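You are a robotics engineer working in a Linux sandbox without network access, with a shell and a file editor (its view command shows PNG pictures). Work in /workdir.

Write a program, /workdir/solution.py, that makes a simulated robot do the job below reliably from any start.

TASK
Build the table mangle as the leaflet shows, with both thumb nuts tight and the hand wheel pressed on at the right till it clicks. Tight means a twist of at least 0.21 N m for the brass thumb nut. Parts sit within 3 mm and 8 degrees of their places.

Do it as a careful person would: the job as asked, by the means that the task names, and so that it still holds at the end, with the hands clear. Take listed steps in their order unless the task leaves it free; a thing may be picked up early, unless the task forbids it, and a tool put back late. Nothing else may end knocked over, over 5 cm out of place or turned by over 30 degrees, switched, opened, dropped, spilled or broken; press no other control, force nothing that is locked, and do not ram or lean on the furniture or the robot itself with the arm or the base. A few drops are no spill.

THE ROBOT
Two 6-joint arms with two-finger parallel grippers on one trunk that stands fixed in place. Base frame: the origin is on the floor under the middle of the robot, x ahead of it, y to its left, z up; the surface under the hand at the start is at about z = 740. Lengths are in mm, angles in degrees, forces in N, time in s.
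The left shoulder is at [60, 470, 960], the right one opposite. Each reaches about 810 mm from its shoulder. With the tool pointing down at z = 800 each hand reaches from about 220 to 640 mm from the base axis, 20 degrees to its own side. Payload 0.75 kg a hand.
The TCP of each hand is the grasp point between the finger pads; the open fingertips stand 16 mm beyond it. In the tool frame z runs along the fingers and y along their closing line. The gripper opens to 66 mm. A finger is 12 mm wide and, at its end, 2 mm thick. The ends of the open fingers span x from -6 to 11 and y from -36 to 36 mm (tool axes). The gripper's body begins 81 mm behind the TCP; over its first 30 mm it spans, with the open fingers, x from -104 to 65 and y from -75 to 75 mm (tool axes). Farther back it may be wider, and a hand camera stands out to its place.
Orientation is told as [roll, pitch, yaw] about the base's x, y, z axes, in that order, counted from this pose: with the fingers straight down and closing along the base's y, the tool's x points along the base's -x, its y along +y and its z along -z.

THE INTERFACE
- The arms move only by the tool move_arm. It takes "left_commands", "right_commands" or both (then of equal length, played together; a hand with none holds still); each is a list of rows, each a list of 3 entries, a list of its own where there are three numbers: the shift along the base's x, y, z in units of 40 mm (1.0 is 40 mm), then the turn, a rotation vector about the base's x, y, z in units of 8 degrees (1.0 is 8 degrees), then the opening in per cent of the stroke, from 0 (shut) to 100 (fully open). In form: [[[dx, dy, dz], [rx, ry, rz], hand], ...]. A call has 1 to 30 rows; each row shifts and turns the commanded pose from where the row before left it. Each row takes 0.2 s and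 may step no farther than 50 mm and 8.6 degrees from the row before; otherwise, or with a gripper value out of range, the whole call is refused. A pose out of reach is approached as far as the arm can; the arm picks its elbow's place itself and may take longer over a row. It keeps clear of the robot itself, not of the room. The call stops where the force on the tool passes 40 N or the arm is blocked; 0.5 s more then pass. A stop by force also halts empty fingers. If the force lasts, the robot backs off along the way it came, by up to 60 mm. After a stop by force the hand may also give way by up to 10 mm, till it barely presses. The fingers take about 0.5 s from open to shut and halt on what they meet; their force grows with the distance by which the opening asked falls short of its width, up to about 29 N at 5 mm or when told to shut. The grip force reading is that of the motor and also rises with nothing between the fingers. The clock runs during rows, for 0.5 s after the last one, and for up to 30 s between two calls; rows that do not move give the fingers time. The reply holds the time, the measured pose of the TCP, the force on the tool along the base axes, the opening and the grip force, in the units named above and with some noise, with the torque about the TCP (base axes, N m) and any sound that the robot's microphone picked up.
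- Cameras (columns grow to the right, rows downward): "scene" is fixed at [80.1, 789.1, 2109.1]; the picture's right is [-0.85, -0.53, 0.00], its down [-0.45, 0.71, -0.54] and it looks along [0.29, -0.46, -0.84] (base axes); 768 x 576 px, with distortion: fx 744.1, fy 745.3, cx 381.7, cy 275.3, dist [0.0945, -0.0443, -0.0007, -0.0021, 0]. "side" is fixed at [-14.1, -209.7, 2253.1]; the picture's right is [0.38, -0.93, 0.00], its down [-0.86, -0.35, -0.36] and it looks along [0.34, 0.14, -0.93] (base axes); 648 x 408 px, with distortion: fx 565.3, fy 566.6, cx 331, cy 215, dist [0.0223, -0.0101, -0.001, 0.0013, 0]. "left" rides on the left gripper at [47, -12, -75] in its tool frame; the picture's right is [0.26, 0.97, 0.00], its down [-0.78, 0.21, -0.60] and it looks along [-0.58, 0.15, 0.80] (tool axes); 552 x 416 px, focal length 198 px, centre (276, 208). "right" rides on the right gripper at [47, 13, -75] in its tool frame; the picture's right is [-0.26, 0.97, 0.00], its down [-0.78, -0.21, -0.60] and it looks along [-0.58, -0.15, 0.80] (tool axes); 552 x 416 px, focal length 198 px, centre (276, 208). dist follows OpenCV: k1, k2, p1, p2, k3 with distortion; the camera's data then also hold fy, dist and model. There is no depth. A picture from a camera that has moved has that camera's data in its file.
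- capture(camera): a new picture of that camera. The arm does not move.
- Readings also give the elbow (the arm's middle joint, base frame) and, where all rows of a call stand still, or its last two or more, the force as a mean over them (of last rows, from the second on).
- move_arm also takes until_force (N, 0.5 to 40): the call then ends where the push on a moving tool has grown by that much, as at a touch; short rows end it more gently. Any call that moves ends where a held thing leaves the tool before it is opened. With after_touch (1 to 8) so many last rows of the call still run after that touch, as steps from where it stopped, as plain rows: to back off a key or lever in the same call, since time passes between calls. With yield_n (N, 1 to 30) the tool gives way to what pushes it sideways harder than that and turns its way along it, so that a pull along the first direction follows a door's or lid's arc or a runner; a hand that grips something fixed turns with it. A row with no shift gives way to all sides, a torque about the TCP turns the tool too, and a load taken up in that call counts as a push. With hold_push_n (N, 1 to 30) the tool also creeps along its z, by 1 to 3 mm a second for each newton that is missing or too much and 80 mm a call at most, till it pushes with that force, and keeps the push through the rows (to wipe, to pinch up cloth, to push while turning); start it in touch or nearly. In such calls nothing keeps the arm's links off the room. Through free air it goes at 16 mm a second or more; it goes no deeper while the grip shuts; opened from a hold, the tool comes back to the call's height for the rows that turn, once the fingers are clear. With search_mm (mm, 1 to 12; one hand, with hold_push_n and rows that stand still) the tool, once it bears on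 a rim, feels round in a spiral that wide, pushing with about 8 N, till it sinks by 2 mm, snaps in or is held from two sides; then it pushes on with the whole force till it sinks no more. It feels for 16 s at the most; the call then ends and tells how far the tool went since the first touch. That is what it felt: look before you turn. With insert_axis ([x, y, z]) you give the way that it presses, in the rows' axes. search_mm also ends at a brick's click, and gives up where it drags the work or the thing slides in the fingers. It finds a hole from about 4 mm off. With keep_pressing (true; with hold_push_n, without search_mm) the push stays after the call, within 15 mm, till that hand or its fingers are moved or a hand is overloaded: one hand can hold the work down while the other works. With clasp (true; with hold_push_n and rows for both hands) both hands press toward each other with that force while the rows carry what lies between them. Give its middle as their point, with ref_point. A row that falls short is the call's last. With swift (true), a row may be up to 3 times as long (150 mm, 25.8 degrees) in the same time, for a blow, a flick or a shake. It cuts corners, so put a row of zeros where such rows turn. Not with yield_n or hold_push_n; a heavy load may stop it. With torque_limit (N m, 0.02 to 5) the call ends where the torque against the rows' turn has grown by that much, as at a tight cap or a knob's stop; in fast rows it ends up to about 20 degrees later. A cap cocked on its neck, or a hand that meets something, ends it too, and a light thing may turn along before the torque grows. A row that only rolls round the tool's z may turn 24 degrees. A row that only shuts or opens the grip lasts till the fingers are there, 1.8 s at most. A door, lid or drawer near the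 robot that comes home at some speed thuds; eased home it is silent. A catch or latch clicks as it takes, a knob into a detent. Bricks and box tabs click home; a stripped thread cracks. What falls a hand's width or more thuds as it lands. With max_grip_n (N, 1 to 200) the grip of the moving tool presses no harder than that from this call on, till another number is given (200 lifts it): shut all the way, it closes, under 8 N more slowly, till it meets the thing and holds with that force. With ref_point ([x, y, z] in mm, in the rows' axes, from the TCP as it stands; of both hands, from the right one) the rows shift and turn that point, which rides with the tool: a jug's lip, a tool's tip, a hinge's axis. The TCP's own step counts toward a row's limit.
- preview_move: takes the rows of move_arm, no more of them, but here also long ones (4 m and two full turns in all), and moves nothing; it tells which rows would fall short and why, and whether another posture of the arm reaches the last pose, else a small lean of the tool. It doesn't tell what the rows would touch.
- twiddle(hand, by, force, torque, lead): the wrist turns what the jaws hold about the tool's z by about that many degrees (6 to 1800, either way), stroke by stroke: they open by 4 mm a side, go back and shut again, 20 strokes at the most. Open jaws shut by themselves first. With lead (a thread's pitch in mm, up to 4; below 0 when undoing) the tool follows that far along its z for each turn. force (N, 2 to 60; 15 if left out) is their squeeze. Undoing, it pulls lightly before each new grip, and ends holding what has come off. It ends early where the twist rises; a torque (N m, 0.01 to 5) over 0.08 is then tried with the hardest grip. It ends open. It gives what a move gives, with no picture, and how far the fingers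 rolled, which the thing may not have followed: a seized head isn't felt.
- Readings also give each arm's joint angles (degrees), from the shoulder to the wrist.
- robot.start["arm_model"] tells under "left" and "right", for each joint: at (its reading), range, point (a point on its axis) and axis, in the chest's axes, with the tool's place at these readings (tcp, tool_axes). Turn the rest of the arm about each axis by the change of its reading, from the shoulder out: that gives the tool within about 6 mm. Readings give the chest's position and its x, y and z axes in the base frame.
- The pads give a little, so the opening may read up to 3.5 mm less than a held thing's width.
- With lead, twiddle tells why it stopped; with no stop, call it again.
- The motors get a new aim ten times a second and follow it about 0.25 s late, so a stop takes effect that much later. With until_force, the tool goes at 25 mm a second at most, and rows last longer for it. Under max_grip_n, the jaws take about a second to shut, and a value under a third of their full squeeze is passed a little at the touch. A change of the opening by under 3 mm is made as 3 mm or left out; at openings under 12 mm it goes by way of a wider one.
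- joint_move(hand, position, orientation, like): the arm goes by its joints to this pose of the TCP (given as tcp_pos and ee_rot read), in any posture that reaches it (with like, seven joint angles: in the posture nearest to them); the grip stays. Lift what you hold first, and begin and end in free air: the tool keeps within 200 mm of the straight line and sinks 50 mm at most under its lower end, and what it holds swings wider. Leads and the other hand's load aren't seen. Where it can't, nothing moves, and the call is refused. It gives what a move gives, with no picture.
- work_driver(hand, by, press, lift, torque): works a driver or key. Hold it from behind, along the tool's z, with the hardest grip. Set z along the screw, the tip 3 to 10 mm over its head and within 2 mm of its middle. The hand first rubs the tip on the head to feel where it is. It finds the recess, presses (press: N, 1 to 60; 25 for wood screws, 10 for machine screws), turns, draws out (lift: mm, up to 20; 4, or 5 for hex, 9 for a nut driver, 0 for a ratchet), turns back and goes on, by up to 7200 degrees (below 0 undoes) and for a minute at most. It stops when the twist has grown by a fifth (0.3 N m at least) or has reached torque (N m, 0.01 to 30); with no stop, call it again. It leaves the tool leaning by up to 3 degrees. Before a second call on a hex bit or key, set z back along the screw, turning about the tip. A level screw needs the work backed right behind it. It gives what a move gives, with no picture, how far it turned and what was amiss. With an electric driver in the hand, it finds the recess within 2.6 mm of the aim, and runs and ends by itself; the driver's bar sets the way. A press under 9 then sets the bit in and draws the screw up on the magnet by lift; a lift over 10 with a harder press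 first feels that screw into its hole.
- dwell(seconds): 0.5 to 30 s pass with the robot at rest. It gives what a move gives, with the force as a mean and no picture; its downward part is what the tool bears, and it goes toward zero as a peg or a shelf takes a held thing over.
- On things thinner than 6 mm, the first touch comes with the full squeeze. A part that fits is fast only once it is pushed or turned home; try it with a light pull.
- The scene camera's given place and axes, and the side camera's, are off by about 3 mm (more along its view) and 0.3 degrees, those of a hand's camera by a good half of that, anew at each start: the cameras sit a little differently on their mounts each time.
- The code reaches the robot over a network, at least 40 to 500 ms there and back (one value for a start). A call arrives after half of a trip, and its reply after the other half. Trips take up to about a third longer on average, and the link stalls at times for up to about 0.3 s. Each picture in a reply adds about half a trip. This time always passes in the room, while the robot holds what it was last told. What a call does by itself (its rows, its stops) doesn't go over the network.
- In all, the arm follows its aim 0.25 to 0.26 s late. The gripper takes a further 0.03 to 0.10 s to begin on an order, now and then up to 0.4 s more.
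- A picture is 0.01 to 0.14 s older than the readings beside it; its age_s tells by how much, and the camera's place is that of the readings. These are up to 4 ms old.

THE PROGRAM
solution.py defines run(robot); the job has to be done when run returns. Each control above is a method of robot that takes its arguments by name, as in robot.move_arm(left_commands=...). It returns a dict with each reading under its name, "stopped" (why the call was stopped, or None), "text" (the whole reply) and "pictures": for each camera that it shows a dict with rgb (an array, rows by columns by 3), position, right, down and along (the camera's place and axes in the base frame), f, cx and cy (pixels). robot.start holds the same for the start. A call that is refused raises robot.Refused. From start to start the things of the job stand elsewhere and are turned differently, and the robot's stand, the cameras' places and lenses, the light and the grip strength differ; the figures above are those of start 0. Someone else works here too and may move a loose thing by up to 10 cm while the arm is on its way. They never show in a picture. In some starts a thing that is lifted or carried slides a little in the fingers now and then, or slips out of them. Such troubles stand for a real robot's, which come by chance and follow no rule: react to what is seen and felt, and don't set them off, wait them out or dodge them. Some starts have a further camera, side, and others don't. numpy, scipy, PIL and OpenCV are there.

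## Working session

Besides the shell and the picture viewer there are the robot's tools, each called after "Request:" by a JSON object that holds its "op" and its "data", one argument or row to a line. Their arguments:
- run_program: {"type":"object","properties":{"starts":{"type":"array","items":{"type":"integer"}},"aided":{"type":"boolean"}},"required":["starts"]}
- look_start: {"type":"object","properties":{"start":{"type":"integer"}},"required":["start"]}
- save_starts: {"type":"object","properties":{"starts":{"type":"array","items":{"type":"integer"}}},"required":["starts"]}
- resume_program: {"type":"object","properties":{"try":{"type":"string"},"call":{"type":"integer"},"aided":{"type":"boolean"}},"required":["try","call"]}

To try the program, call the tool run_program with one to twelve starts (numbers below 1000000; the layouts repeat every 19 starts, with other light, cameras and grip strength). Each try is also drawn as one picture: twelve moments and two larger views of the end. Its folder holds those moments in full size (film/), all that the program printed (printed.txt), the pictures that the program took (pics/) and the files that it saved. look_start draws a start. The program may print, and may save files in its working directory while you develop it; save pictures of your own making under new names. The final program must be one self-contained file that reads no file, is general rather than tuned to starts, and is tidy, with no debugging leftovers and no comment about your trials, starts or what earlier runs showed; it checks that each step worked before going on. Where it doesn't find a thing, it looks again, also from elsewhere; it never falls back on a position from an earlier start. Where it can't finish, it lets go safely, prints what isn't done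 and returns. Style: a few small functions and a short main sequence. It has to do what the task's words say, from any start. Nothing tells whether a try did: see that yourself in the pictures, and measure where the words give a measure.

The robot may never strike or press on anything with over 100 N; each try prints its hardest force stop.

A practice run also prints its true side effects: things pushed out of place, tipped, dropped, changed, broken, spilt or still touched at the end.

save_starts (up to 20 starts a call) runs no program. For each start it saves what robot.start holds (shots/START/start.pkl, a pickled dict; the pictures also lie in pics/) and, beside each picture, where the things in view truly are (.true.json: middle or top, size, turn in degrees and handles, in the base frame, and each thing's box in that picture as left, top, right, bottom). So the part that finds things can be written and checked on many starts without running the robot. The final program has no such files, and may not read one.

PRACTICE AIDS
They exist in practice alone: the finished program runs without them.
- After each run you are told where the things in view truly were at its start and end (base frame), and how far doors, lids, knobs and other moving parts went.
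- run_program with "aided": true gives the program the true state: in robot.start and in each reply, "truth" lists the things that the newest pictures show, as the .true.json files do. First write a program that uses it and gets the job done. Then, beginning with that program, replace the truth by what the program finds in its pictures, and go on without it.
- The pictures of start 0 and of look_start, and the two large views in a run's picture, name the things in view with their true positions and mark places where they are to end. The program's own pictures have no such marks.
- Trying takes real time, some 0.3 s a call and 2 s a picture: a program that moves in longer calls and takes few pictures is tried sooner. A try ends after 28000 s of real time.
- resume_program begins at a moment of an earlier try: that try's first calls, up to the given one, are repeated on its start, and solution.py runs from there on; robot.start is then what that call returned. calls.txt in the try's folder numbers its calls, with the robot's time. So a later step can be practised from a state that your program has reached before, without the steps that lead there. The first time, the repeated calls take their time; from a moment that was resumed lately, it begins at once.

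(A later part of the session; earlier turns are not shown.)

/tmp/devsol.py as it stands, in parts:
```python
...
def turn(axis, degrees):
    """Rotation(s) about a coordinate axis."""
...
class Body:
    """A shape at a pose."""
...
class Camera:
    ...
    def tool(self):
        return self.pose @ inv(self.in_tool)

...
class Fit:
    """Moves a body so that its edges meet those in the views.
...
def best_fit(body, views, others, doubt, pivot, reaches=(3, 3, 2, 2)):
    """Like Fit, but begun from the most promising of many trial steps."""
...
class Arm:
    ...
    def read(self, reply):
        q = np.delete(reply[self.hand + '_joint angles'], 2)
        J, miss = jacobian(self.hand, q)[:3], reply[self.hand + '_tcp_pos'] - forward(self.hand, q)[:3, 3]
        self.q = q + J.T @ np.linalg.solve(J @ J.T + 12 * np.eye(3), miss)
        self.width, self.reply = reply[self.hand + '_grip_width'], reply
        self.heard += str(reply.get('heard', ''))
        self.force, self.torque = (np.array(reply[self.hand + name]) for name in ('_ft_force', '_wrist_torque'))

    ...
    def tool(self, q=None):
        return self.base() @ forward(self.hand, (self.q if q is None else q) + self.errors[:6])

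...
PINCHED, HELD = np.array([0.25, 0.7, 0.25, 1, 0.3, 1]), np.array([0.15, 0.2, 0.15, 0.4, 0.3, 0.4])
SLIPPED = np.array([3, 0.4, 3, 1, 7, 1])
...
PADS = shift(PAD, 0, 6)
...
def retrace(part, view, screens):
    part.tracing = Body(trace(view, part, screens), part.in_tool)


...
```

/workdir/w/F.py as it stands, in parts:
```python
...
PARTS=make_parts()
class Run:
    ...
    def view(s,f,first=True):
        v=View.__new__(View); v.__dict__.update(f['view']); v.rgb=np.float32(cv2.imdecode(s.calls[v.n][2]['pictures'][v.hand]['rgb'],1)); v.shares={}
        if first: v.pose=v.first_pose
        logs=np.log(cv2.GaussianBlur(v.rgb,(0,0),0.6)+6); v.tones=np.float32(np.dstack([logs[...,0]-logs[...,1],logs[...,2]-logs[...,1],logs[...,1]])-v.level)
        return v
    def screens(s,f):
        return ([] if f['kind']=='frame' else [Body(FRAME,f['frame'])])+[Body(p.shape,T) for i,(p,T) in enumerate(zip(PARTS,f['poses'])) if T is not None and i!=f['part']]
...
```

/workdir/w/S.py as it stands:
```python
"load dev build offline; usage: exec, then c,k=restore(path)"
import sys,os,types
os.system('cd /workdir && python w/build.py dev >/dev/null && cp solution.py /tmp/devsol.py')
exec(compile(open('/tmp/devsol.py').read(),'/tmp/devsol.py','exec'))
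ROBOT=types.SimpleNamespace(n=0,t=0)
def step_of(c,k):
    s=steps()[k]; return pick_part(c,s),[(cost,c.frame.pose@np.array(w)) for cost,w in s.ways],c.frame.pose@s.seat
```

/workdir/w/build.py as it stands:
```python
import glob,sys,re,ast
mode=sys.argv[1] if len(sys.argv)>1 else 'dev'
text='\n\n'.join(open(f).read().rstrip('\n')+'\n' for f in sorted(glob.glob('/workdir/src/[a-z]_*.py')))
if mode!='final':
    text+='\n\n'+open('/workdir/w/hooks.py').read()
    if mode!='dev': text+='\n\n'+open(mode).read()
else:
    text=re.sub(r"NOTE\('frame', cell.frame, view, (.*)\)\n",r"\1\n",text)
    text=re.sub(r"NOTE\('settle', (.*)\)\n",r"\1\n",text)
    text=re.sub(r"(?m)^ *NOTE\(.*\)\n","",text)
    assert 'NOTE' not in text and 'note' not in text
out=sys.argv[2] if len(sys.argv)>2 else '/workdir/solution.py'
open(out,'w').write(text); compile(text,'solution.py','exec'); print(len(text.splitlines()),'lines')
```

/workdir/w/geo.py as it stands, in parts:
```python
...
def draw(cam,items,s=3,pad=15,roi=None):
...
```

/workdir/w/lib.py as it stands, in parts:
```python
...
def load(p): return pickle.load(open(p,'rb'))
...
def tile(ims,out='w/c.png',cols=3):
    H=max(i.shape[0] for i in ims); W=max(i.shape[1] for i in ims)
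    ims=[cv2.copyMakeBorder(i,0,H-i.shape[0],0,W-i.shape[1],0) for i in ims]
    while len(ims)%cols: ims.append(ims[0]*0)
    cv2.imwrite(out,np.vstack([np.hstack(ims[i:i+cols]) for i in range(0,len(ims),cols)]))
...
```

```bash
cd /workdir && cat w/F.py; cat > /tmp/t1.py <<'E'
import pickle
F=pickle.load(open('/workdir/runs/081_start179/fits.pkl','rb'))
for f in F: print(f['n'],f['kind'],f.get('name'),round(f.get('score',0),2))
E
python /tmp/t1.py; sed -n 1,140p src/h_cell.py
```

```text
"offline access to recorded fits"
exec(open('/workdir/w/S.py').read()); load=lambda p:pickle.load(open(p,'rb'))
import glob
def load_log(run): return [e for f in sorted(glob.glob(f'/workdir/runs/{run}/log*.pkl')) for e in load(f)]
PARTS=make_parts()
class Run:
    def __init__(s,run):
        s.name=run; s.calls=[e for e in load_log(run) if 'refused' not in e[2]]; s.fits=load(f'/workdir/runs/{run}/fits.pkl')
    def view(s,f,first=True):
        v=View.__new__(View); v.__dict__.update(f['view']); v.rgb=np.float32(cv2.imdecode(s.calls[v.n][2]['pictures'][v.hand]['rgb'],1)); v.shares={}
        if first: v.pose=v.first_pose
        logs=np.log(cv2.GaussianBlur(v.rgb,(0,0),0.6)+6); v.tones=np.float32(np.dstack([logs[...,0]-logs[...,1],logs[...,2]-logs[...,1],logs[...,1]])-v.level)
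        return v
    def screens(s,f):
        return ([] if f['kind']=='frame' else [Body(FRAME,f['frame'])])+[Body(p.shape,T) for i,(p,T) in enumerate(zip(PARTS,f['poses'])) if T is not None and i!=f['part']]
    def grasps(s):
        "lists: loose fits, then held fits / events"
        out=[]; loose=[]
        for f in s.fits:
            if f['kind']=='loose': loose=(loose+[f])[-2:]
            elif f['kind']=='width': out.append((loose,[]))
            elif out and f['kind'] in('held','poke','frame','misfit'): out[-1][1].append(f)
        return out
    def truth(s,f):
        L=[t for t in s.calls[f['view']['n']][2].get('truth') or [] if SH.get(t['name']) is PARTS[f['part']].shape]
        m=Body(PARTS[f['part']].shape,f['pose']).middle()
        return min(L,key=lambda t:norm(t['centre']-m),default=None)
def view_at(R,c,n):
    "the view of call n, with the cell's arms set as they were"
    r=next(R.calls[k][2] for k in range(n,-1,-1) if 'left_tcp_pos' in R.calls[k][2])
    for a in c.arms.values(): a.read(r); a.drift=np.eye(4); a.load=None
    (h,p),=R.calls[n][2]['pictures'].items(); a=c.arms[h]
    v=View(a,{**p,'rgb':cv2.imdecode(p['rgb'],1)}); v.balance(c.table.pose,a.table_tone); return v
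106 loose top bar 0.24
115 flat top bar 0.75
115 propped top bar 0.8
124 loose top bar 0.79
126 loose top bar 0.69
128 width None 0
129 held top bar 0.54
131 held top bar 0.8
145 flat top bar 0.75
145 propped top bar 0.8
155 loose top bar 0.76
157 loose top bar 0.62
159 width None 0
160 held top bar 0.52
162 held top bar 0.8
171 held top bar 0.72
171 frame frame 0.0
173 held top bar 0.7
173 frame frame 0.0
204 held top bar 0.65
204 frame frame 0.57
204 misfit None 0
208 frame frame 0.62
208 seat top bar 0.7
# ---------------------------------------------------------------- the work cell

PARKED = np.array([0, -10, 75, 0, 100, 0.0])
ERROR_DOUBT = np.array([1.3, 0.7, 0.7, 3.5, 1.8, 4, 1.2, 1.2, 2.2, 0.15, 0.15, 0.15, 2.2, 2.2, 1.5])
SIGHT_DOUBT, GUESS_DOUBT = np.repeat([0.5, 0.15], 3), np.repeat([18, 4], 3)


class Cell:
    """Both arms and what is known of the things around them."""

    def __init__(self, robot):
        self.robot, self.random = robot, np.random.default_rng(0)
        self.arms = {hand: Arm(robot, hand) for hand in SIDE}
        self.frame, self.table, self.rest = Body(FRAME), Body(TABLE), Body(REST)
        self.parts, self.sightings, self.unseen, self.rest_home = make_parts(), [], [], None

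    def other(self, arm):
        return self.arms['left' if arm.hand == 'right' else 'right']

    def holder(self, part):
        return next((arm for arm in self.arms.values() if arm.load is part), None)

    def things(self, *without):
        """The bodies on the table whose place is known."""
        for arm in self.arms.values():
            if arm.load:
                arm.load.pose = arm.load_pose()
        return [body for body in (self.frame, self.rest, *self.parts) if body.pose is not None and body not in without]

    def leaflet(self, part):
        """The space in which the leaflet may stand; it does so behind a part that has strayed there."""
        reach = carry(inv(self.frame.pose) @ part.pose, part.shape.points)[:, 0].max() + 25
        return Body(LEAFLET_ZONE, self.frame.pose @ shift(max(reach - LEAFLET_ZONE.corners[0, 0], 0) * (part.last_seen is not None)))

    def screens(self, arm, *without):
        """The bodies that may hide something from the arm's camera."""
        return self.things(*without) + self.other(arm).bodies()

    def room(self, arm, q, width=None, far=25, with_other=True):
        """Least distance of the arm and its load from all else, for each row of joint angles."""
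        pieces = arm.pieces(q, arm.width if width is None else width)
        fixed = self.things(arm.load) + [self.table, PLATFORM] + self.unseen
        others = self.other(arm).bodies() if with_other else []
        least = [gaps(shape, poses, fixed, spacing, far) for shape, poses, spacing in pieces]
        least += [gaps(shape, poses, others, 25, far + 15) - 15 for shape, poses, _ in pieces]
        if arm.load:
            carried = arm.tool(q) @ arm.load.in_tool
            least.append(gaps(arm.load.shape, carried, fixed + others, 5, far))
            least.append(gaps(arm.load.shape, inv(pieces[1][1]) @ carried, [Body(FORE_LINK, np.eye(4))], 12, far))
        return np.min(least, axis=0)

    def is_free(self, arm, a, b, margin):
        """Whether the arm keeps its distance on the straight way between two rows of joint angles."""
        q = fill_in([a, *stages(a, b)], 14)
        if b[1] < a[1] - 1 and arm.strain(q).max() > max(MOST_STRAIN, arm.strain(a) + 0.03):
            return False
        need = min(margin, self.room(arm, q[[0, -1]], far=margin + 3).min() - 2)
        return all((self.room(arm, q[k::4], far=margin + 1) > need).all() for k in range(min(4, len(q))))

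    def way_out(self, arm, q, margin):
        """Joint angles at which the arm has more room, the tool having gone straight there from q."""
        tool, start = arm.tool(q), self.room(arm, q[None], far=margin)[0]
        if start >= margin:
            return q
        usual = np.array([[0, 0, 1], -tool[:3, 2]])
        directions = unit(np.vstack([usual, usual.mean(0) + 0.5 * self.random.normal(size=(30, 3))]))
        tools = np.tile(tool, (len(directions), 17, 1, 1))
        tools[..., :3, 3] += directions[:, None] * np.arange(0, 170, 10)[:, None]
        ways = arm.joints(tools, q[4])
        room = self.room(arm, np.nan_to_num(ways).reshape(-1, 6), far=margin).reshape(len(ways), -1)
        fine = (room > start - 1) & (leeway(ways) > min(leeway(q) - 1, 2))
        merit = room - np.cumsum(np.where(fine, 0.1 + 1 / np.maximum(room, 1), np.inf), axis=1)
        return ways[np.unravel_index(merit.argmax(), merit.shape)]

    def corners(self, arm, start, goal, margin):
        """The corners of a free way between two rows of joint angles; ways grow from both ends till they can be joined."""
        outs, ins = [[start]], [[goal]]
        if self.is_free(arm, start, goal, margin):
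            return [goal]
        for k in range(200):
            for ways in (outs, ins):
                way = ways[0 if k < 25 else self.random.integers(len(ways))]
                q = self.wander(way[-1], k)
                if self.room(arm, q[None], far=margin)[0] >= margin and self.is_free(arm, way[-1], q, margin):
                    ways.append([*way, q])
                    if self.is_free(arm, outs[-1][-1], ins[-1][-1], margin):
                        return outs[-1][1:] + ins[-1][::-1]
        raise NoWay(f'no free way for the {arm.hand} arm')

    def travel(self, arm, goal, margin=20):
        """Takes the arm to the joint angles: straight out of a tight place, and straight into one."""
        if np.isnan(goal).any():
            raise NoWay(f'the {arm.hand} arm cannot reach that far')
        arm.drift = np.eye(4)
        start, end = (self.way_out(arm, q, margin + 2) for q in (arm.q, goal))
        corners = self.corners(arm, start, end, margin)
        if abs(start - arm.q).max() > 0.1:
            arm.glide(arm.tool(start), 14)
        for a, b in itertools.pairwise([start, *corners]):
            for q in stages(a, b):
                arm.swing(q)
        if abs(end - goal).max() > 0.1:
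            arm.glide(arm.tool(goal), 14)

    def wander(self, q, k):
        """Joint angles near q: above and behind it at first, and ever more random as k grows."""
        lift = 6 + 3 * min(k, 8) if k < 25 else self.random.uniform(-8, 16)
        q = q + [0, -lift, 0.3 * lift, 0, 0, 0] + self.random.normal(size=6) * min(max(k - 2, 0), 15)
        q[4] = np.copysign(max(abs(q[4]), 12), q[4])
        return np.clip(q, [-100, max(8 - q[2] / 2, -45), 20, -165, -95, -165], [100, 68, 150, 165, 115, 165])

    def park(self, arm):
        if abs(arm.q - PARKED).max() > 8:
            self.travel(arm, PARKED)

    def viewpoints(self, arm, target, distances, count=1500, steepest=85, flattest=25):
        """Joint angles at which the camera looks at the target point from about those distances."""
        u = self.random.uniform
        aim = turn(Z, u(0, 360, count)) @ turn(Y, 90 + u(flattest, steepest, count))
        aim[:, :3, 3] = target - aim[:, :3, 2] * u(*distances, (count, 1))
        cameras = aim @ turn(Z, u(0, 360, count)) @ turn(X, u(-25, -5, count))
        q = arm.joints(cameras @ inv(arm.camera_in_tool()), 1)
        return q[leeway(q) > 4]

    def go_look(self, arm, points, distances, cost=None, margin=25, without=(), **limits):
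        """Moves the camera to where it sees most of the points, and takes a picture."""
        q = self.viewpoints(arm, points.mean(0), distances, **limits)
        costs = cost(q) if cost else norm((q - arm.q) * [1.5, 1.5, 1, 0.7, 0.7, 0.5], axis=1) / 400
        for first in range(0, len(q), 120):
            order = np.argsort(costs)[first:first + 120]
            order = order[self.room(arm, q[order], far=margin + 1) > margin][:25]
            if len(order):
                break
        else:
            raise NoWay(f'no place for the {arm.hand} camera to look from')
        screens = self.screens(arm, *without)
        best = min(order, key=lambda i: costs[i] - Camera(arm, arm.tool(q[i])).shows(points, screens).mean())
        try:
            self.travel(arm, q[best], min(margin, 15 + margin / 2))
        except Stopped as stop:
```

```bash
cd /workdir && cat > /tmp/t2.py <<'E'
exec(open('/workdir/w/F.py').read())
R=Run('081_start179'); H={f['n']:f for f in R.fits if f['kind']=='held'}
def V(n,pic):
    v=R.view(H[n]); 
    if pic:
        v.rgb=np.float32(cv2.imread(f'/workdir/runs/077_start179/pics/{pic}_left.png')[...,::-1]); logs=np.log(cv2.GaussianBlur(v.rgb,(0,0),0.6)+6); v.tones=np.float32(np.dstack([logs[...,0]-logs[...,1],logs[...,2]-logs[...,1],logs[...,1]])-v.level)
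    return v
part=PARTS[H[160]['part']]; print(part.clearness)
ims=[]
for pics in ((655,657,667),(708,710,719,738),(0,0,0)):
    v=V(160,pics[0]); part.pose=H[160]['pose']; sc=R.screens(H[160])
    fit=best_fit(part,[v],sc,PINCHED*3,v.tool()@PADS); print('pinch',fit.score,fit.met,fit.step)
    part.pose=fit.pose; part.in_tool=inv(v.tool())@fit.pose; retrace(part,v,sc); print(len(part.tracing.shape.points))
    ims.append(draw(v,[fit.body],[],size=400,pad=25,text=str(pics[0])))
    for n,p in zip((162,171,171),pics[1:]):
        v=V(n,p); sc=R.screens(H[n]); traced=Body(part.tracing.shape,v.tool()@part.tracing.pose); part.pose=v.tool()@part.in_tool
        near=Fit(traced,[v],sc,HELD,v.tool()@PADS,(3,2,1.5,1.5)); far=best_fit(traced,[v],sc,SLIPPED,v.tool()@PADS,(3,2,1.5,1.5))
        print(p,'near',round(near.score,2),near.met,near.step,'far',round(far.score,2),far.met,far.step)
        pivot=v.tool()@PADS
        for a in range(-60,61,15):
            f=best_fit(Body(part.shape,pivot@turn(Y,a)@inv(pivot)@part.pose),[v],sc,1.3*SLIPPED,pivot); print('    ',a,round(f.score,2),f.met,f.step)
        ims.append(draw(v,[part],[],size=400,pad=25,text=str(p)))
tile(ims,'/tmp/a.jpg',4)
E
python /tmp/t2.py
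```

```text
1
pinch 0.6283783783783784 93 [-0.5 -0.8 -0.2 -1.  -0.1  0.7]
109
657 near 0.81 96 [-0.  -0.1 -0.  -0.   0.   0.1] far 0.83 99 [-0.  -0.1 -0.  -0.   0.   0.1]
     -60 0.22 34 [-2.2  0.1  0.2 -1.4  5.6  2.7]
     -45 0.25 40 [-3.9  0.5 -3.1 -0.3 13.   2.1]
     -30 0.46 67 [-1.8  0.5 -2.  -1.  28.9  0.1]
     -15 0.61 90 [-0.1 -0.   0.   0.1 15.   0.1]
     0 0.61 90 [-0.1 -0.1  0.1 -0.1  0.1  0.1]
     15 0.61 90 [ -0.1  -0.1   0.1  -0.1 -14.9   0.1]
     30 0.24 34 [ 4.7 -0.  -0.  -2.2 -0.8 -0.3]
     45 0.48 59 [ -3.1   0.2   3.3  -2.9 -15.8   0.7]
     60 0.33 42 [  0.4   0.1  -2.1  -0.1 -31.5   1.2]
667 near 0.14 17 [-0.   0.1  0.  -0.2  0.4 -0.1] far 0.68 79 [ 3.7  0.2  7.2  0.1 -0.8  0.3]
     -60 0.36 66 [ 0.7  1.  -6.4 -1.2  3.7  0.5]
     -45 0.41 66 [-2.5 -0.1  1.3  0.6 25.   1.7]
     -30 0.4 65 [ 1.5  0.4  1.8 -0.8 22.5  0.6]
     -15 0.73 116 [ 3.6  0.4  7.3  0.4 14.2  0.1]
     0 0.74 117 [ 3.6  0.4  7.2  0.4 -0.8  0.1]
     15 0.69 107 [  0.3   0.4  10.4   0.3 -15.5  -0.1]
     30 0.32 36 [ -3.6   0.3  -4.   -0.1 -16.6  -0.6]
     45 0.3 43 [ -2.    0.2  -1.    0.6 -32.6   0.9]
     60 0.31 37 [ 4.1  0.2 -0.8 -1.2 -1.2 -0. ]
pinch 0.6351351351351351 94 [-0.3 -0.5  0.  -0.7 -0.   0.9]
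128
710 near 0.8 110 [ 0.1 -0.   0.   0.1 -0.1  0. ] far 0.81 112 [ 0.2 -0.  -0.1  0.1 -0.1 -0. ]
     -60 0.18 28 [ -2.4   0.3   2.2  -0.5 -10.3   3.1]
     -45 0.23 37 [-2.6  0.2 -1.5 -0.6 10.7  1. ]
     -30 0.36 58 [-3.4  0.2 -0.7 -0.4 18.8  1.2]
     -15 0.63 94 [-0.  -0.3  0.1 -0.3 14.7  0.3]
     0 0.61 92 [ 0.  -0.3  0.  -0.3 -0.3  0.4]
     15 0.6 90 [ -1.9  -0.1   1.8   0.  -15.2   0.1]
     30 0.26 37 [ 4.7  0.2  4.2 -2.8  0.  -0.3]
     45 0.28 36 [ -0.    0.    0.1   1.2 -15.5  -0.1]
     60 0.34 44 [  4.9  -0.5   1.8   1.  -29.2   0.6]
719 near 0.18 25 [-0.   0.2  0.  -0.1 -0.1  0.1] far 0.62 85 [ 5.5  0.1  6.1 -0.2  0.1  0.1]
     -60 0.32 49 [ 5.2  0.4  0.3 -0.4 12.7  2.6]
     -45 0.37 60 [-2.5 -0.1 -5.9 -0.6 19.9  1.4]
     -30 0.42 67 [ 3.5  0.3  2.  -0.5 19.8  0.7]
     -15 0.7 112 [ 7.6  0.2  3.9 -0.  14.7  0. ]
     0 0.65 104 [ 6.6  0.2  4.8  0.1 -0.1 -0. ]
     15 0.66 105 [  6.4   0.3   5.    0.1 -15.1  -0.1]
     30 0.39 47 [ -3.7   0.3  -1.3  -0.3 -16.   -1.2]
     45 0.37 55 [  0.7   0.3   1.1   0.5 -35.1   2.1]
     60 0.21 24 [ 2.   0.2 -0.3  0.8  9.2 -0.3]
738 near 0.16 22 [ 0.   0.2 -0.   0.1 -0.   0.2] far 0.63 84 [ 8.   0.1  4.8 -0.3 -1.4  0.6]
     -60 0.36 55 [ 2.9  0.3  1.  -0.3 16.   2.9]
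     -45 0.39 63 [ 5.5  0.4 -0.4 -0.2 15.6  1.6]
     -30 0.45 75 [-1.2 -0.3  3.3 -0.2 18.5  1.6]
     -15 0.71 118 [ 7.9  0.2  5.1 -0.3 13.6  0.5]
     0 0.71 119 [ 6.6  0.3  6.1 -0.  -1.2  0.3]
     15 0.7 116 [  7.9   0.2   5.1  -0.2 -16.4   0.5]
     30 0.41 50 [ -4.6   0.5   0.1  -0.2 -15.8  -2. ]
     45 0.35 50 [  0.7   0.1  -0.8   0.1 -34.4   0.8]
     60 0.28 32 [ 3.4  0.3 -1.8 -1.   5.5  0.3]
pinch 0.6530612244897959 96 [ 0.5 -0.5 -0.2 -0.5 -0.   0.6]
111
0 near 0.81 98 [-0.   0.   0.   0.1 -0.  -0. ] far 0.8 97 [ 0.  -0.  -0.   0.1 -0.1 -0. ]
     -60 0.2 30 [-3.5 -0.   2.3 -1.2  2.5  3.5]
     -45 0.2 30 [-5.6 -0.1  1.1 -0.6 -4.4  2.8]
     -30 0.52 80 [-0.1 -0.1  0.6 -0.6 28.1  1.6]
     -15 0.59 88 [-1.8 -0.2  1.7 -0.3 14.9  0.3]
     0 0.57 86 [ 0.5  0.  -0.6  0.1 -0.1 -0. ]
     15 0.58 87 [  0.6  -0.   -0.6   0.  -15.1   0. ]
     30 0.5 63 [ 6.5 -0.4  2.4 -1.1  1.2 -1.8]
     45 0.35 48 [ -0.9  -0.   -0.3  -0.2 -13.2   1.2]
     60 0.33 45 [ -0.9  -0.   -0.3  -0.2 -28.1   1.1]
0 near 0.73 88 [-0.   0.   0.   0.1 -0.  -0. ] far 0.71 86 [-0.6  0.1  0.5  0.1 -0.  -0.1]
     -60 0.37 65 [ -0.1   0.3  -2.3   0.9 -16.   -0.3]
     -45 0.35 57 [-6.1  0.2 -5.1 -0.2 25.2  1. ]
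     -30 0.5 73 [-5.5  0.2  4.7  0.3 29.8 -0.1]
     -15 0.59 87 [-1.   0.   0.9  0.2 14.9 -0. ]
     0 0.63 95 [ 0.7 -0.1 -0.7 -0.1 -0.2  0.2]
     15 0.58 87 [  0.7  -0.1  -0.7  -0.  -15.2   0.2]
     30 0.4 51 [ -9.8  -0.4  -5.3  -0.9 -20.3  -0.3]
     45 0.29 35 [ 3.3 -0.4  1.1 -0.3 12.1  0.1]
     60 0.31 36 [ 2.7  0.1  0.4  0.3 -2.8  0.4]
```

View /tmp/a.jpg

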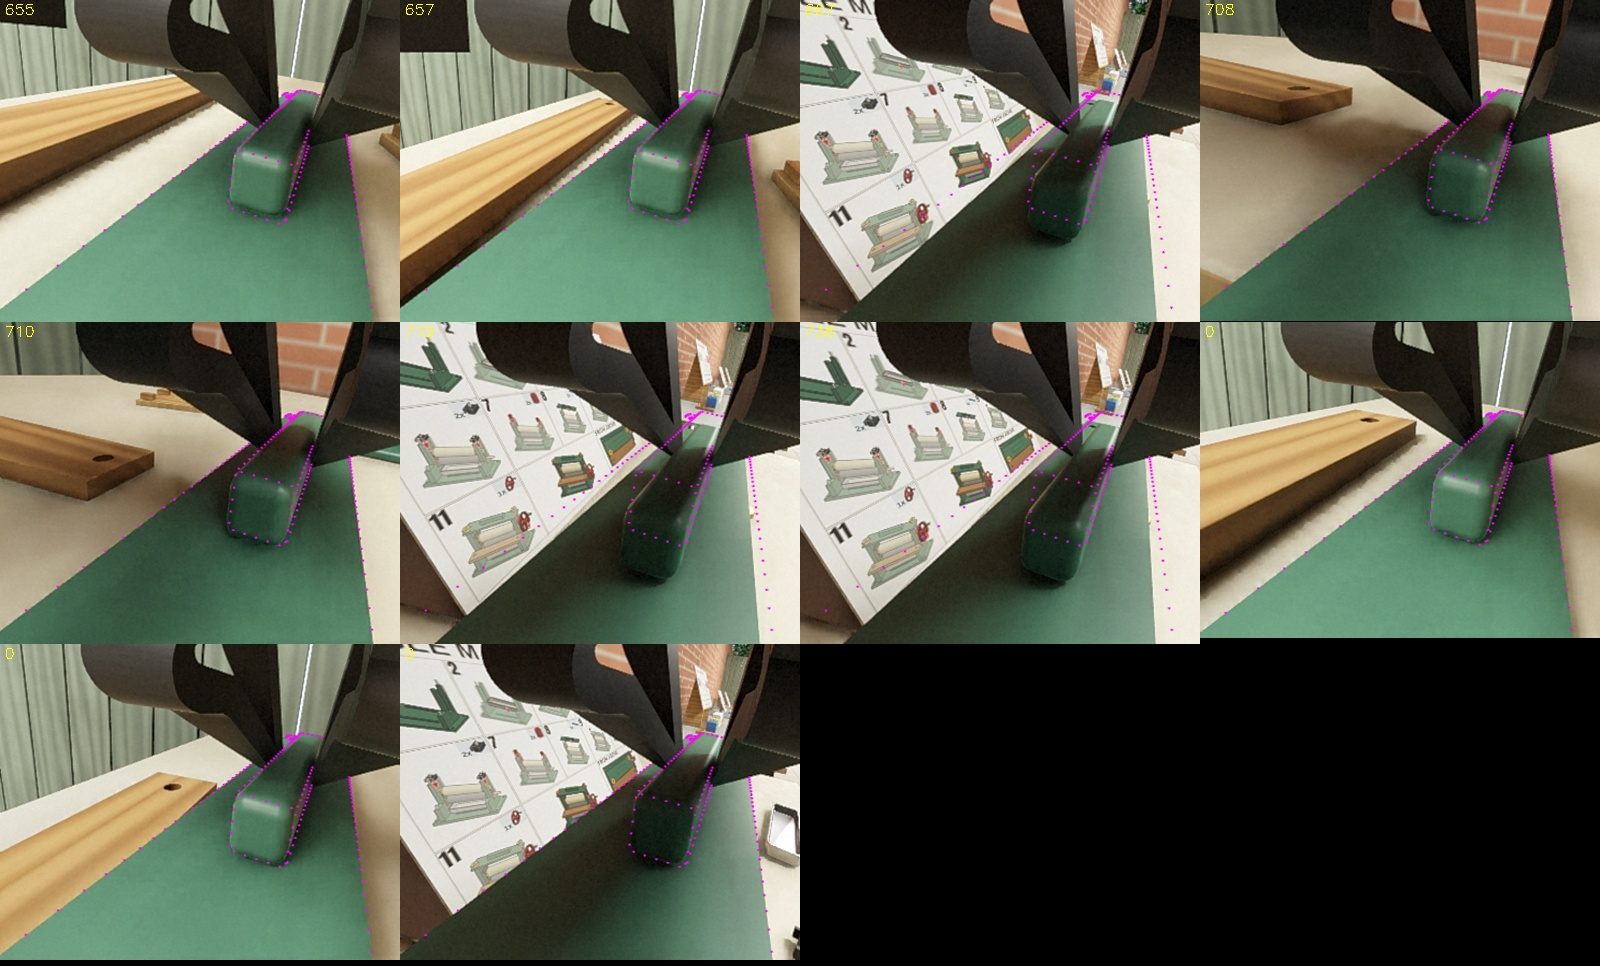

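```bash
cd /workdir && cat w/job.py; cat w/go.sh; tail -20 runs/081_start179/solution.py | head -5; grep -n -A8 '^RESUME\|^def FIX' runs/081_start179/solution.py | head -40; python w/sum.py 081_start179 | grep -v '^ *$' | cut -c1-220 | head -30; cat src/i_plan.py
```

```text
def job(robot):
    c,k0=begin(robot,RESUME); FIX(c)
    for k,step in enumerate(steps()):
        if k<k0 or k in SKIP: continue
        snapshot(c,k)
        if k>LAST: return
        say('=====',k,step.name,step.side)
        try: carry_out(c,step)
        except Trouble as t:
            say('FAILED',t); snapshot(c,100+k); return
        finally: flush_sheet(str(k))
    clear_hands(c); say('ALL DONE')
RESUME=None; LAST=99; SKIP=[]; FIX=lambda c:None
run=recorded(job)
#!/bin/bash
# usage: go.sh 'python config lines'
cd /workdir; (cat w/job.py; echo "$1") > w/cur.py; python w/build.py w/cur.py
def init2(cell,robot): globals()['CELL']=cell; _init(cell,robot)
Cell.__init__=init2
def NOTE(*a): CELL.note(*a)


2391:RESUME=None; LAST=99; SKIP=[]; FIX=lambda c:None
2392-run=recorded(job)
2393-SKIP=list(range(9)); LAST=9
081_start179 L8 | 9@101 T 
   !the top bar was not where it had been
   T lt42v <133 stopped (left hand): the held thing left the tool> 
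   !the left arm was stopped (left hand): the held thing left the tool; the commanded pose is now the measured one
   !the top bar slipped out of the fingers
   T lt42v s70 
   !cpu 69 calls 208
# ---------------------------------------------------------------- choosing arms and grips

BACK_OFF, WIDE, NARROW = 40, 14, 8  # how far the hand draws back; how far the fingers open to take and to let go
SIGHT_LINE = unit(np.array([-44, 0, 81.0]))  # of a hand camera to a held part; depth along it is seen poorly
Move = collections.namedtuple('Move', 'kind arm grip width bend way cost taker', defaults=[None])


def reach_cost(q):
    least = leeway(q).min(-1)
    return np.where(least > -1.5, 5 / (np.maximum(least, -1.5) + 3) + np.maximum(-least, 0), np.inf)


def lowest(shape, poses):
    """Height of the lowest corner of a shape that is made of boxes, at each of the poses."""
    up = poses[..., 2, :3]
    return poses[..., 2, 3] + (up @ (shape.high + shape.low).T - abs(up) @ (shape.high - shape.low).T).min(-1) / 2


class Moves:
    """All arms, grips and wrist bends with which a part may go along one of the ways, or back along it.

    A cost is a hope until its move has been checked. A hold is the number of an arm and a grip."""

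    def __init__(self, kind, cell, part, grips, ways, spare):
        self.kind, self.arms, self.spare, self.part = kind, list(cell.arms.values()), spare, part
        self.grips, self.widths, grip_costs, self.least_gaps = grips
        self.obstacles = cell.things(part) + [cell.table, PLATFORM, cell.leaflet(part)]
        way_costs, self.ways = (np.array(column) for column in zip(*ways))
        ends = self.ways[:, -1] @ self.grips[:, None]
        grip, way = np.nonzero(lowest(PALM['left'], ends) > cell.table.pose[2, 3])
        hopes = np.array([[reach_cost(arm.joints(ends[grip, way], bend)[:, None]) for bend in (1, -1)] for arm in self.arms])
        self.arm, flipped, i = np.nonzero(np.isfinite(hopes))
        self.grip, self.way, self.bend, self.hold = grip[i], way[i], 1 - 2 * flipped, 2 * grip[i] + self.arm
        self.fee = way_costs[self.way] + grip_costs[self.grip] / 2
        if kind == 'put':
            sight = ends[self.grip, self.way, :3, :3] @ SIGHT_LINE
            ahead = unit(self.ways[:, -1, :3, 3] - self.ways[:, -2, :3, 3])[self.way]
            self.fee += 1.2 * norm(np.cross(sight, ahead), axis=1)
            self.fee += 25 * (part.shape is WHEEL) * (self.widths[self.grip] < 20)  # it is pressed on by the hub
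        self.cost = self.fee + hopes[np.isfinite(hopes)] + 0.25
        self.checked = np.zeros(len(self.cost), bool)

    def check(self, chosen):
        for number, arm in enumerate(self.arms):
            i = chosen[self.arm[chosen] == number]
            way, g = self.ways[self.way[i]], self.grip[i]
            tools = np.insert(way, -1, (way[:, -2] + way[:, -1]) / 2, axis=1) @ self.grips[g, None]
            tools = np.concatenate([tools, tools[:, -1:] @ [shift(z=-BACK_OFF * k) for k in (0, 0.5, 1)]], 1)
            q, count = arm.joints(tools, self.bend[i, None]), tools.shape[1]
            opening = np.minimum(self.widths[g, None] + self.spare * (np.arange(count) >= count - 3), STROKE)
            gap = np.where(abs(np.diff(q, axis=1)).max((1, 2)) < 50, 12.0, 0)
            for coarse, k in itertools.product((6, 1), np.roll(range(count), 3)):
                alive = np.flatnonzero(gap > self.least_gaps[g])
                for shape, poses, spacing in arm.pieces(q[alive, k], opening[alive, k]):
                    gap[alive] = np.minimum(gap[alive], gaps(shape, poses, self.obstacles, spacing * coarse, 12))
            strain = arm.strain(q, None if self.kind == 'slide' else self.part).max(1)
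            cost = self.fee[i] + reach_cost(q) + 3 / np.maximum(gap, 1) + 2 * np.maximum(strain - MOST_STRAIN + 1, 0)
            self.cost[i] = np.where((gap > self.least_gaps[g]) & ((strain < MOST_STRAIN) | (self.kind == 'put')), cost, np.inf)
        self.checked[chosen] = True

    def move(self, i):
        g = self.grip[i]
        return Move(self.kind, self.arms[self.arm[i]], self.grips[g], self.widths[g], self.bend[i],
                    self.ways[self.way[i]], self.cost[i])


class Handovers:
    """Pairs of moves with which one arm may pass a part to the other in the air."""

    def __init__(self, cell, part, grips, wishes):
        u = cell.random.uniform
        poses = turn(Y, u(-50, 50, 40)) @ turn(Z, u(0, 360, 40)) @ turn(X, u(-15, 15, 40))
        poses[:, :3, 3] = u([380, -80, 980], [440, 80, 1040], (40, 3))
        self.moves = m = Moves('pass', cell, part, grips, [(0, [pose, pose]) for pose in poses], WIDE)
        pairs, palms = [np.zeros((2, 0), int)], m.grips[m.grip] @ [0, 0, -90, 1]
        for way, arm in itertools.product(range(40), range(2)):
            odds = [np.exp(-m.cost - wish[m.hold]) * (m.way == way) * (m.arm == (arm + k) % 2) for k, wish in enumerate(wishes)]
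            if min(map(np.sum, odds)) > 0:
                drawn = np.array([cell.random.choice(len(p), 20000, p=p / p.sum()) for p in odds])
                apart = norm(palms[drawn[0]] - palms[drawn[1]], axis=1) > 142
                pairs.append(np.unique(drawn[:, apart][:, :600], axis=1))
        self.giver, self.taker = np.hstack(pairs)
        self.cost, self.checked = m.cost[self.giver] + m.cost[self.taker], np.zeros(len(self.giver), bool)

    def check(self, chosen):
        m = self.moves
        for number in range(2):
            i = chosen[m.arm[self.giver[chosen]] == number]
            gap = np.full(len(i), 25.0)
            for backs in ((0, 0), (0, BACK_OFF), (BACK_OFF, 0)):
                alive, pieces = np.flatnonzero(gap > 12), []
                for arm, j, back in zip(np.roll(m.arms, number), (self.giver[i[alive]], self.taker[i[alive]]), backs):
                    q = arm.joints(m.ways[m.way[j], -1] @ m.grips[m.grip[j]] @ shift(z=-back), m.bend[j])
                    gap[alive] *= leeway(q) > 3
                    pieces.append(arm.pieces(np.nan_to_num(q), m.widths[m.grip[j]] + WIDE)[1:])
                for (a, at, spacing), (b, there, _) in itertools.product(*pieces):
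                    gap[alive] = np.minimum(gap[alive], gaps(a, inv(there) @ at, [Body(b, np.eye(4))], 3 * spacing, 25))
            self.cost[i] += np.where(gap > 12, 25 / np.maximum(gap, 1) - 1, np.inf)
        self.checked[chosen] = True

    def move(self, i):
        return self.moves.move(self.giver[i])._replace(taker=self.moves.move(self.taker[i]), cost=self.cost[i])


def least_by(keys, costs, count):
    least = np.full(count, np.inf)
    np.minimum.at(least, keys, costs)
    return least


def cheapest(start, chain, limit):
    """Cost and moves of the cheapest path through the chain, if it is under the limit.

    Each link is a table with the states that its moves lead from and to; start is the cost of each first state."""
    size = len(start) + 1000
    for turn_number in range(40):
        costs = [table.cost + 0.12 * turn_number * ~table.checked + 1e-9 * np.arange(len(table.cost)) for table, _, _ in chain]
        before, after = [start[chain[0][1]]], [0]
        for (_, _, out), (_, into, _), cost in zip(chain, chain[1:], costs):
            before.append(least_by(out, before[-1] + cost, size)[into])
        for (_, into, _), (_, _, out), cost in zip(chain[::-1], chain[-2::-1], costs[::-1]):
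            after.insert(0, least_by(into, after[0] + cost, size)[out])
        totals = [sum(terms) for terms in zip(before, costs, after)]
        if totals[0].min(initial=np.inf) > limit + 0.12 * turn_number * len(chain):
            break
        best = [(table, total.argmin()) for (table, _, _), total in zip(chain, totals)]
        if all(table.checked[i] for table, i in best):
            return totals[0].min(), [table.move(i) for table, i in best]
        for (table, _, _), total in zip(chain, totals):
            i = np.flatnonzero(~table.checked & (total < np.inf))
            table.check(i[np.argsort(total[i])[:int(80 * 1.5 ** min(turn_number, 10))]])
    return np.inf, None


def lifts(poses, turns):
    return [(0, [shift(z=30) @ pose @ T, pose @ T]) for pose in poses for T in turns]


def take_ways(cell, part):
    """Up from where the part lies or, at a cost, from where the shutting fingers will bring it: level, tipped or swivelled."""
    tilt = Rotation.align_vectors([0, 0, 1], max((part.pose[:3, :3] @ rest[2, :3] for rest in part.rests), key=lambda up: up[2]))[0]
    step, middle = np.r_[0, 0, 0, tilt.as_rotvec(degrees=True)], shift(*part.middle())
    turns = [(8 * share, pose_of(share * step)) for share in ((0, 0.5, 1) if 3 < norm(step) < 22 else (0,))]
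    if part.last_seen is not None and part.shape.radius < 40:
        turns.append((16, turn(Z, cell.random.choice([-25, -15, 15, 25]))))
    poses = [(cost, middle @ T @ inv(middle) @ part.pose @ part.turns) for cost, T in turns]
    if part.shape is PAN:
        poses += [(8 + angle / 2, part.pose @ part.turns @ tipped(angle)) for angle in PAN_TIPS if angle]
    return [(cost, [shift(z=30) @ pose, pose]) for cost, alike in poses for pose in alike]


def is_vacant(cell, part, places, keep_free=()):
    """At which of the poses the part would lie on the table, with room around it."""
    corners = carry(inv(cell.table.pose) @ places, part.shape.corners)
    inside = (corners[..., 0] > TABLE.corners[0, 0] + 3) & (abs(corners[..., 1]) < TABLE.corners[-1, 1] - 60)
    return inside.all(1) & (gaps(part.shape, places, [*cell.things(part), *keep_free], 8, 40) > 25)


def free_places(cell, part, any_side=False):
    """Where the part may lie on the table, upright or on any side, near the front edge; between the arms if there is room."""
    rests = part.rests[1:] if part.shape in ROLLERS else part.rests if any_side else part.rests[:1]
    poses = [turn(Z, yaw) @ rest for rest in rests
             for yaw in range(0, 360 if rest[2, 2] < 0.99 else 1 if part.shape in (NUT, BUFFER) else 180, 20)]
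    for xs, ys in ((range(-245, -190, 25), range(-220, 200, 30)), (range(-245, -50, 35), range(-450, 450, 45))):
        places = np.array([cell.table.pose @ shift(x, y) @ pose for x, y, pose in itertools.product(xs, ys, poses)])
        if len(places := places[is_vacant(cell, part, places)]) > 2:
            return cell.random.permutation(places)[:min(10 + 6 * len(poses), 60 * len(rests))]
    raise NoWay(f'there is no room to lay the {part.name} down')


def route(cell, part, ways):
    """The moves that bring the part to the end of one of the ways: directly, or changing grip on the way."""
    ways, holder = [(cost, np.array(way) @ T) for cost, way in ways for T in part.turns], cell.holder(part)
    grips = part.all_grips()
    start, first, found = np.zeros(2 * len(part.grips)), [], (np.inf, None)
    if holder:
        held, number = [np.array([x]) for x in (inv(part.in_tool), part.held_width, 0, 0.3)], int(holder.hand == 'right')
        put = Moves('put', cell, part, held, ways, NARROW)
        found = cheapest(np.where(np.arange(2) == number, 0, np.inf), [(put, put.hold, put.hold)], 20)
        if found[0] < 6:
            return found[1]
        grips = [np.concatenate(pair) for pair in zip(grips, held)]
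        start = np.where(np.arange(len(start) + 2) == len(start) + number, 0, np.inf)
    else:
        take = Moves('take', cell, part, grips, take_ways(cell, part), WIDE)
        first = [(take, take.hold, take.hold)]
    put = Moves('put', cell, part, grips, ways, NARROW)
    last = [(put, put.hold, put.hold)]

    def consider(fee, middle):
        nonlocal found
        cost, moves = cheapest(start + fee, first + middle + last, min(found[0], 40))
        found = min(found, (cost, moves), key=lambda pair: pair[0])

    def laid(any_side):
        places, turns = free_places(cell, part, any_side), part.turns[::3 if len(part.turns) > 2 else 1]
        lay = Moves('lay', cell, part, grips, lifts(places, turns), WIDE)
        return [(lay, lay.hold, lay.way // len(turns)), (lay, lay.way // len(turns), lay.hold)]

    if not holder:
        consider(0, [])
    if found[0] > 7:
        consider(3, laid(False))
    if found[0] > 10 and part.shape.radius > 60:
        sources = start + (least_by(take.hold, take.cost, len(start)) if first else 0)
        goals = least_by(put.hold, put.cost, len(start))
        for stages in ([sources, goals], [sources, np.zeros(len(start)), goals]):
            if found[0] > 4 + 4 * len(stages):
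                tables = [Handovers(cell, part, grips, wishes) for wishes in itertools.pairwise(stages)]
                consider(4 * len(tables), [(h, h.moves.hold[h.giver], h.moves.hold[h.taker]) for h in tables])
    for times in (1, 2, 3):
        if not found[1]:
            consider(3 * times, laid(True) * times)
    if not found[1]:
        raise NoWay(f'no way to bring the {part.name} to its place')
    return found[1]
```

```bash
cd /workdir && w/go.sh "RESUME='/workdir/runs/081_start179/snap_9.pkl'; LAST=9
def FIX(c):
    for s in steps()[:9]:
        p=pick_part(c,s); p.pose=c.frame.pose@s.seat; p.seated=True
    F={f['n']:f for f in pickle.load(open('/workdir/runs/081_start179/fits.pkl','rb')) if f['kind']=='held'}
    f=F[160]; bar=c.parts[f['part']]; a=c.arms['left']
    for x in c.arms.values(): x.read(c.robot.dwell(seconds=0.5)); x.forget_aim()
    a.opening=0; a.load=bar; bar.in_tool=shift(4,0,7)@inv(f['tool'])@f['pose']; bar.held_width=a.width+1.5; bar.pose=a.load_pose()
    v=c.look(a); fit=best_fit(bar,[v],c.screens(a,bar),SLIPPED,v.tool()@PADS); NOTE('held',bar,v,fit); bar.pose=fit.pose; bar.in_tool=inv(v.tool())@fit.pose; retrace(bar,v,c.screens(a,bar))
    say('q',a.q,'strain',a.strain(a.q),xyz(a.load_pose()),a.width)
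    d=Arm.drive
    def drive(s,path,*x,**k):
        say('drive',s.hand,len(path),np.array(path)[-1],'strain',s.strain(np.array(path)),xyz(s.tool(np.array(path)[-1])))
        try: d(s,path,*x,**k)
        finally: say('   ->',s.q,xyz(s.tool()),s.force)
    Arm.drive=drive
"
```

```text
2409 lines
```

Request:
{"op": "resume_program", "data": {
  "try": "077_start179",
  "call": 616,
  "aided": true
}}

```text
start 179: the program ran to its end; ended at 1273 s after 251 calls; force stops 4, the hardest at 40 N; side effects: none; picture: runs/082_start179/film.png
truly, at the start (base frame, mm): drip pan middle [433.0, -221.0, 752.0], turned -102.0 degrees; wooden bearing middle [464.0, 304.0, 753.0], turned -99.0 degrees; pressure block middle [474.0, 86.0, 754.0], turned -73.0 degrees; rubber buffer middle [360.0, -33.0, 752.0], turned -60.0 degrees; wooden bearing middle [410.0, 84.0, 753.0], turned -70.0 degrees; pressure block middle [448.0, -4.0, 754.0], turned -101.0 degrees; rubber buffer middle [549.0, -61.0, 752.0], turned -103.0 degrees; grey roller middle [672.0, 455.0, 768.0], turned -163.0 degrees; cream roller middle [587.0, 444.0, 768.0], turned 17.0 degrees; top bar middle [481.0, 458.0, 753.0], turned -94.0 degrees; feed board middle [389.0, 467.0, 746.0], turned -88.0 degrees; brass thumb nut middle [606.0, -125.0, 748.0], turned -55.0 degrees; brass thumb nut middle [510.0, -163.0, 748.0], turned -86.0 degrees; hand wheel middle [620.0, -290.0, 757.0], turned -113.0 degrees
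truly, at the end (base frame, mm): drip pan middle [590.0, 99.0, 764.0], turned 91.0 degrees; wooden bearing middle [590.0, 195.0, 803.0], turned -90.0 degrees; pressure block middle [590.0, 195.0, 876.0], turned -90.0 degrees; rubber buffer middle [591.0, 195.0, 894.0], turned 35.0 degrees; wooden bearing middle [590.0, 5.0, 803.0], turned -90.0 degrees; pressure block middle [590.0, 5.0, 876.0], turned -90.0 degrees; rubber buffer middle [591.0, 5.0, 894.0], turned -120.0 degrees; grey roller middle [589.0, 86.0, 810.0], turned 0.0 degrees; cream roller middle [591.0, 101.0, 850.0], turned 0.0 degrees; top bar middle [590.0, 99.0, 920.0], turned 90.0 degrees; feed board middle [389.0, 467.0, 746.0], turned -88.0 degrees; brass thumb nut middle [606.0, -125.0, 748.0], turned -55.0 degrees; brass thumb nut middle [510.0, -163.0, 748.0], turned -86.0 degrees; hand wheel middle [620.0, -290.0, 757.0], turned -113.0 degrees; roller rest middle [626.0, 456.0, 748.0], turned -73.0 degrees; mangle leaflet middle [861.0, -112.0, 873.0], turned -84.0 degrees
```

```bash
cd /workdir && grep -v '^ *$' runs/082_start179/printed.txt | cut -c1-260 | head -50
```

```text
[104 736s] held top bar left 0.69 108 [-0.4 -0.2  0.1 -0.4 -0.8  0.5] sd [0.2 0.1 0.2 0.2 0.1 0.2]
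[104 736s] q [ 23.5  55.3  27.1  39.2  80.1 -64.6] strain 9.943404504226612 [584.2  97.2 936.7  -0.4   0.1  -0.7] 15.5
[104 736s] == SNAP 9
[104 736s] ===== 9 top bar 0
[105 738s] put:l c1.5 w17 t41 az-91v L30 z0
[105 738s] drive left 2 [ 24.   54.8  24.3  38.8  82.4 -62.2] strain [9.9 9.9] [ 579.2  101.3  990.7 -178.9   41.6   90. ]
[107 740s]    -> [ 24.   54.6  23.9  38.4  82.5 -62. ] [ 579.7  102.1  994.  -179.5   41.4   89.7] [ 1.9 -0.6 -3.6]
[107 740s] drive left 9 [ 20.9  37.3  33.8  39.8  80.  -62.6] strain [9.8 9.7 9.6 9.5 9.4 9.2 9.1 9.  8.8] [ 566.3  140.8 1124.3  168.4   46.4   85.2]
[108 742s] EVENT None stopped in row 6 (left hand): the arm was blocked; the commanded pose is now the measured one
[108 742s]    -> [ 22.7  53.9  28.8  38.4  81.3 -62.3] [ 583.6  116.3  973.3 -175.9   40.2   93.9] [-4.   1.5 -4.9]
the left arm was stopped in row 6 (left hand): the arm was blocked; the commanded pose is now the measured one
[109 743s] put:l c1.5 w17 t41 az-111v L29 z0
[109 743s] drive left 2 [ 22.6  54.3  24.3  38.2  84.7 -60. ] strain [9.8 9.8] [ 581.5  118.8  993.2 -175.9   40.2   93.8]
[111 745s]    -> [ 22.6  54.6  24.1  37.9  84.9 -60. ] [ 581.8  119.5  989.4 -175.8   39.7   93.8] [-5.5  2.2 -4.3]
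[111 745s] drive left 8 [ 23.6  38.2  28.6  38.9  84.4 -58.9] strain [9.7 9.6 9.5 9.4 9.2 9.1 8.9 8.8] [ 543.4  121.5 1138.2  170.3   45.5   84.2]
[112 747s] EVENT None stopped in row 5 (left hand): the arm was blocked; the commanded pose is now the measured one
[112 747s]    -> [ 23.   54.9  26.7  38.1  84.3 -59.5] [ 576.7  116.4  972.  -172.5   38.8   96.2] [-4.   1.5 -2.7]
the left arm was stopped in row 5 (left hand): the arm was blocked; the commanded pose is now the measured one
[113 748s] drive left 3 [ 22.5  50.6  29.7  38.1  85.6 -59. ] strain [9.8 9.7 9.6] [ 568.2  124.8  999.5 -172.5   38.8   96.2]
[115 750s]    -> [ 22.6  53.9  29.5  38.   86.1 -59. ] [ 568.2  124.9  965.7 -168.8   36.9   98.2] [15.7 -6.1 -3.1]
[115 750s] drive left 5 [ 22.5  44.6  31.5  38.1  85.6 -59. ] strain [9.7 9.6 9.5 9.4 9.3] [ 559.1  128.6 1051.6 -177.3   40.7   93.1]
[116 752s] EVENT None stopped in row 5 (left hand): the arm was blocked; the commanded pose is now the measured one
[116 752s]    -> [ 22.5  53.9  30.8  38.4  85.9 -59.1] [ 566.4  125.4  959.4 -167.4   36.7   99.2] [-2.8  0.4 -3. ]
the left arm was stopped in row 5 (left hand): the arm was blocked; the commanded pose is now the measured one
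[117 753s] drive left 3 [ 21.6  46.2  38.8  38.5  86.1 -60. ] strain [9.6 9.5 9.3] [ 551.9  140.9  993.3 -167.4   36.7   99.2]
[119 755s]    -> [ 21.6  46.7  38.4  38.5  86.3 -59.9] [ 552.1  140.5  990.3 -167.1   36.5   99.3] [ 6.9 -2.7 -3.5]
[119 755s] drive left 14 [ 27.   27.5  69.9  19.6  77.5 -12.6] strain [9.3 9.2 9.1 9.  8.9 8.8 8.7 8.6 8.5 8.4 8.2 8.1 8.  7.8] [ 478.   183.   970.2 -162.6    7.9  142. ]
[120 758s]    -> [ 26.9  27.8  70.   19.6  77.4 -12.9] [ 478.7  184.   966.7 -162.7    7.6  141.9] [ 4.8 -2.2 -2.9]
[121 760s] drive left 23 [ 32.5  28.3 111.8   0.8  38.7  34.8] strain [5.8 5.8 5.8 5.8 5.9 5.9 5.9 6.  6.  6.  6.1 6.1 6.1 6.2 6.2 6.3 6.3 6.3 6.4 6.4 6.5 6.5 6.6] [ 385.2  261.2  765.2 -180.     0.   179.7]
[122 768s] EVENT None stopped in row 23 (left hand): the force on the tool changed by as much as was asked; the commanded pose now lies on the row's line, as far along as the tool got
[122 768s]    -> [ 32.7  26.8 111.8   0.6  40.2  34.6] [384.2 260.9 775.  179.8  -0.  179.2] [-1.1 -0.4  5.7]
[122 768s] drive left 1 [ 32.7  26.8 111.8   0.6  40.2  34.6] strain [5.9] [384.2 260.9 775.  179.8  -0.  179.2]
[124 770s]    -> [ 32.7  26.8 111.8   0.6  40.3  34.6] [384.1 260.9 775.2 179.8  -0.1 179.2] [ 0.3 -0.7  2. ]
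[125 771s] drive left 6 [ 32.7  21.4 110.8   0.6  46.9  34.6] strain [5.9 5.8 5.8 5.8 5.7 5.7] [383.7 260.9 815.1 179.7  -0.2 179.2]
[126 773s]    -> [ 32.7  21.4 110.9   0.6  46.8  34.5] [383.5 261.1 815.1 179.7  -0.2 179.1] [ 0.9 -0.5 -1.4]
[128 774s] search top bar [0.95, 0.71] 0.75 [382.  261.5 739.9  -0.    0.  -91. ]
[132 778s] search top bar [0.94, 0.88] 0.74 [381.9 261.4 739.3  -0.1   0.2  89.2]
[132 778s] search top bar [0.46, 0.43, 0.42, 0.41] 0.24 [389.3 257.  768.6 -95.3  89.9   8.9]
[132 778s] search top bar [0.65, 0.57, 0.5, 0.45] 0.41 [374.7 254.  763.1 179.9  40.7 -90.7]
[132 778s] search top bar [0.53, 0.49, 0.48, 0.46] 0.34 [376.8 264.3 765.5 180.    0.1  89.2]
[132 778s] flat top bar left 0.74 377 [-6.5 -5.4 -0.9 -0.2 -0.1 -1.3] sd [0.3 0.2 0.3 0.3 0.2 0.1]
[132 778s] propped top bar left 0.75 382 [-0.  -0.  -0.  -0.   0.1  0. ] sd [0.2 0.3 0.3 0.2 0.5 0.2]
[132 778s] merits [209, -11, 31, -56] 208 497 [381.9 261.4 752.1] [381.8 261.4 752.2]
[132 778s] take:l c0.8 w16 t42 az-1v L22 z0
[139 800s] drive left 1 [ 52.4  18.3 140.5  78.1 -33.8 -29.3] strain [4.5] [ 350.6  262.   797.6 -179.7   42.1  179.3]
[140 801s]    -> [ 52.4  18.3 140.2  78.4 -33.8 -29.7] [ 351.5  261.1  798.1 -179.8   42.1  179.3] [-1.1  1.1  0.2]
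[141 801s] loose top bar left 0.77 180 [-0.2 -1.3 -0.7  0.5  0.1 -0.3] sd [0.5 0.1 0.3 0.3 0.2 0.1]
[141 801s] settle [-1.  -0.6 -1.2  0.4  0.2 -0.3]
[141 801s] drive left 5 [ 48.7  25.6 136.3  69.6 -33.5 -23.7] strain [4.6 4.7 4.8 4.9 5. ] [374.6 260.2 770.1 179.7  41.9 178.6]
[142 803s]    -> [ 48.9  25.6 136.2  69.8 -33.5 -24.1] [374.3 259.  770.4 179.5  42.  178.2] [-0.5  1.7  1.7]
```

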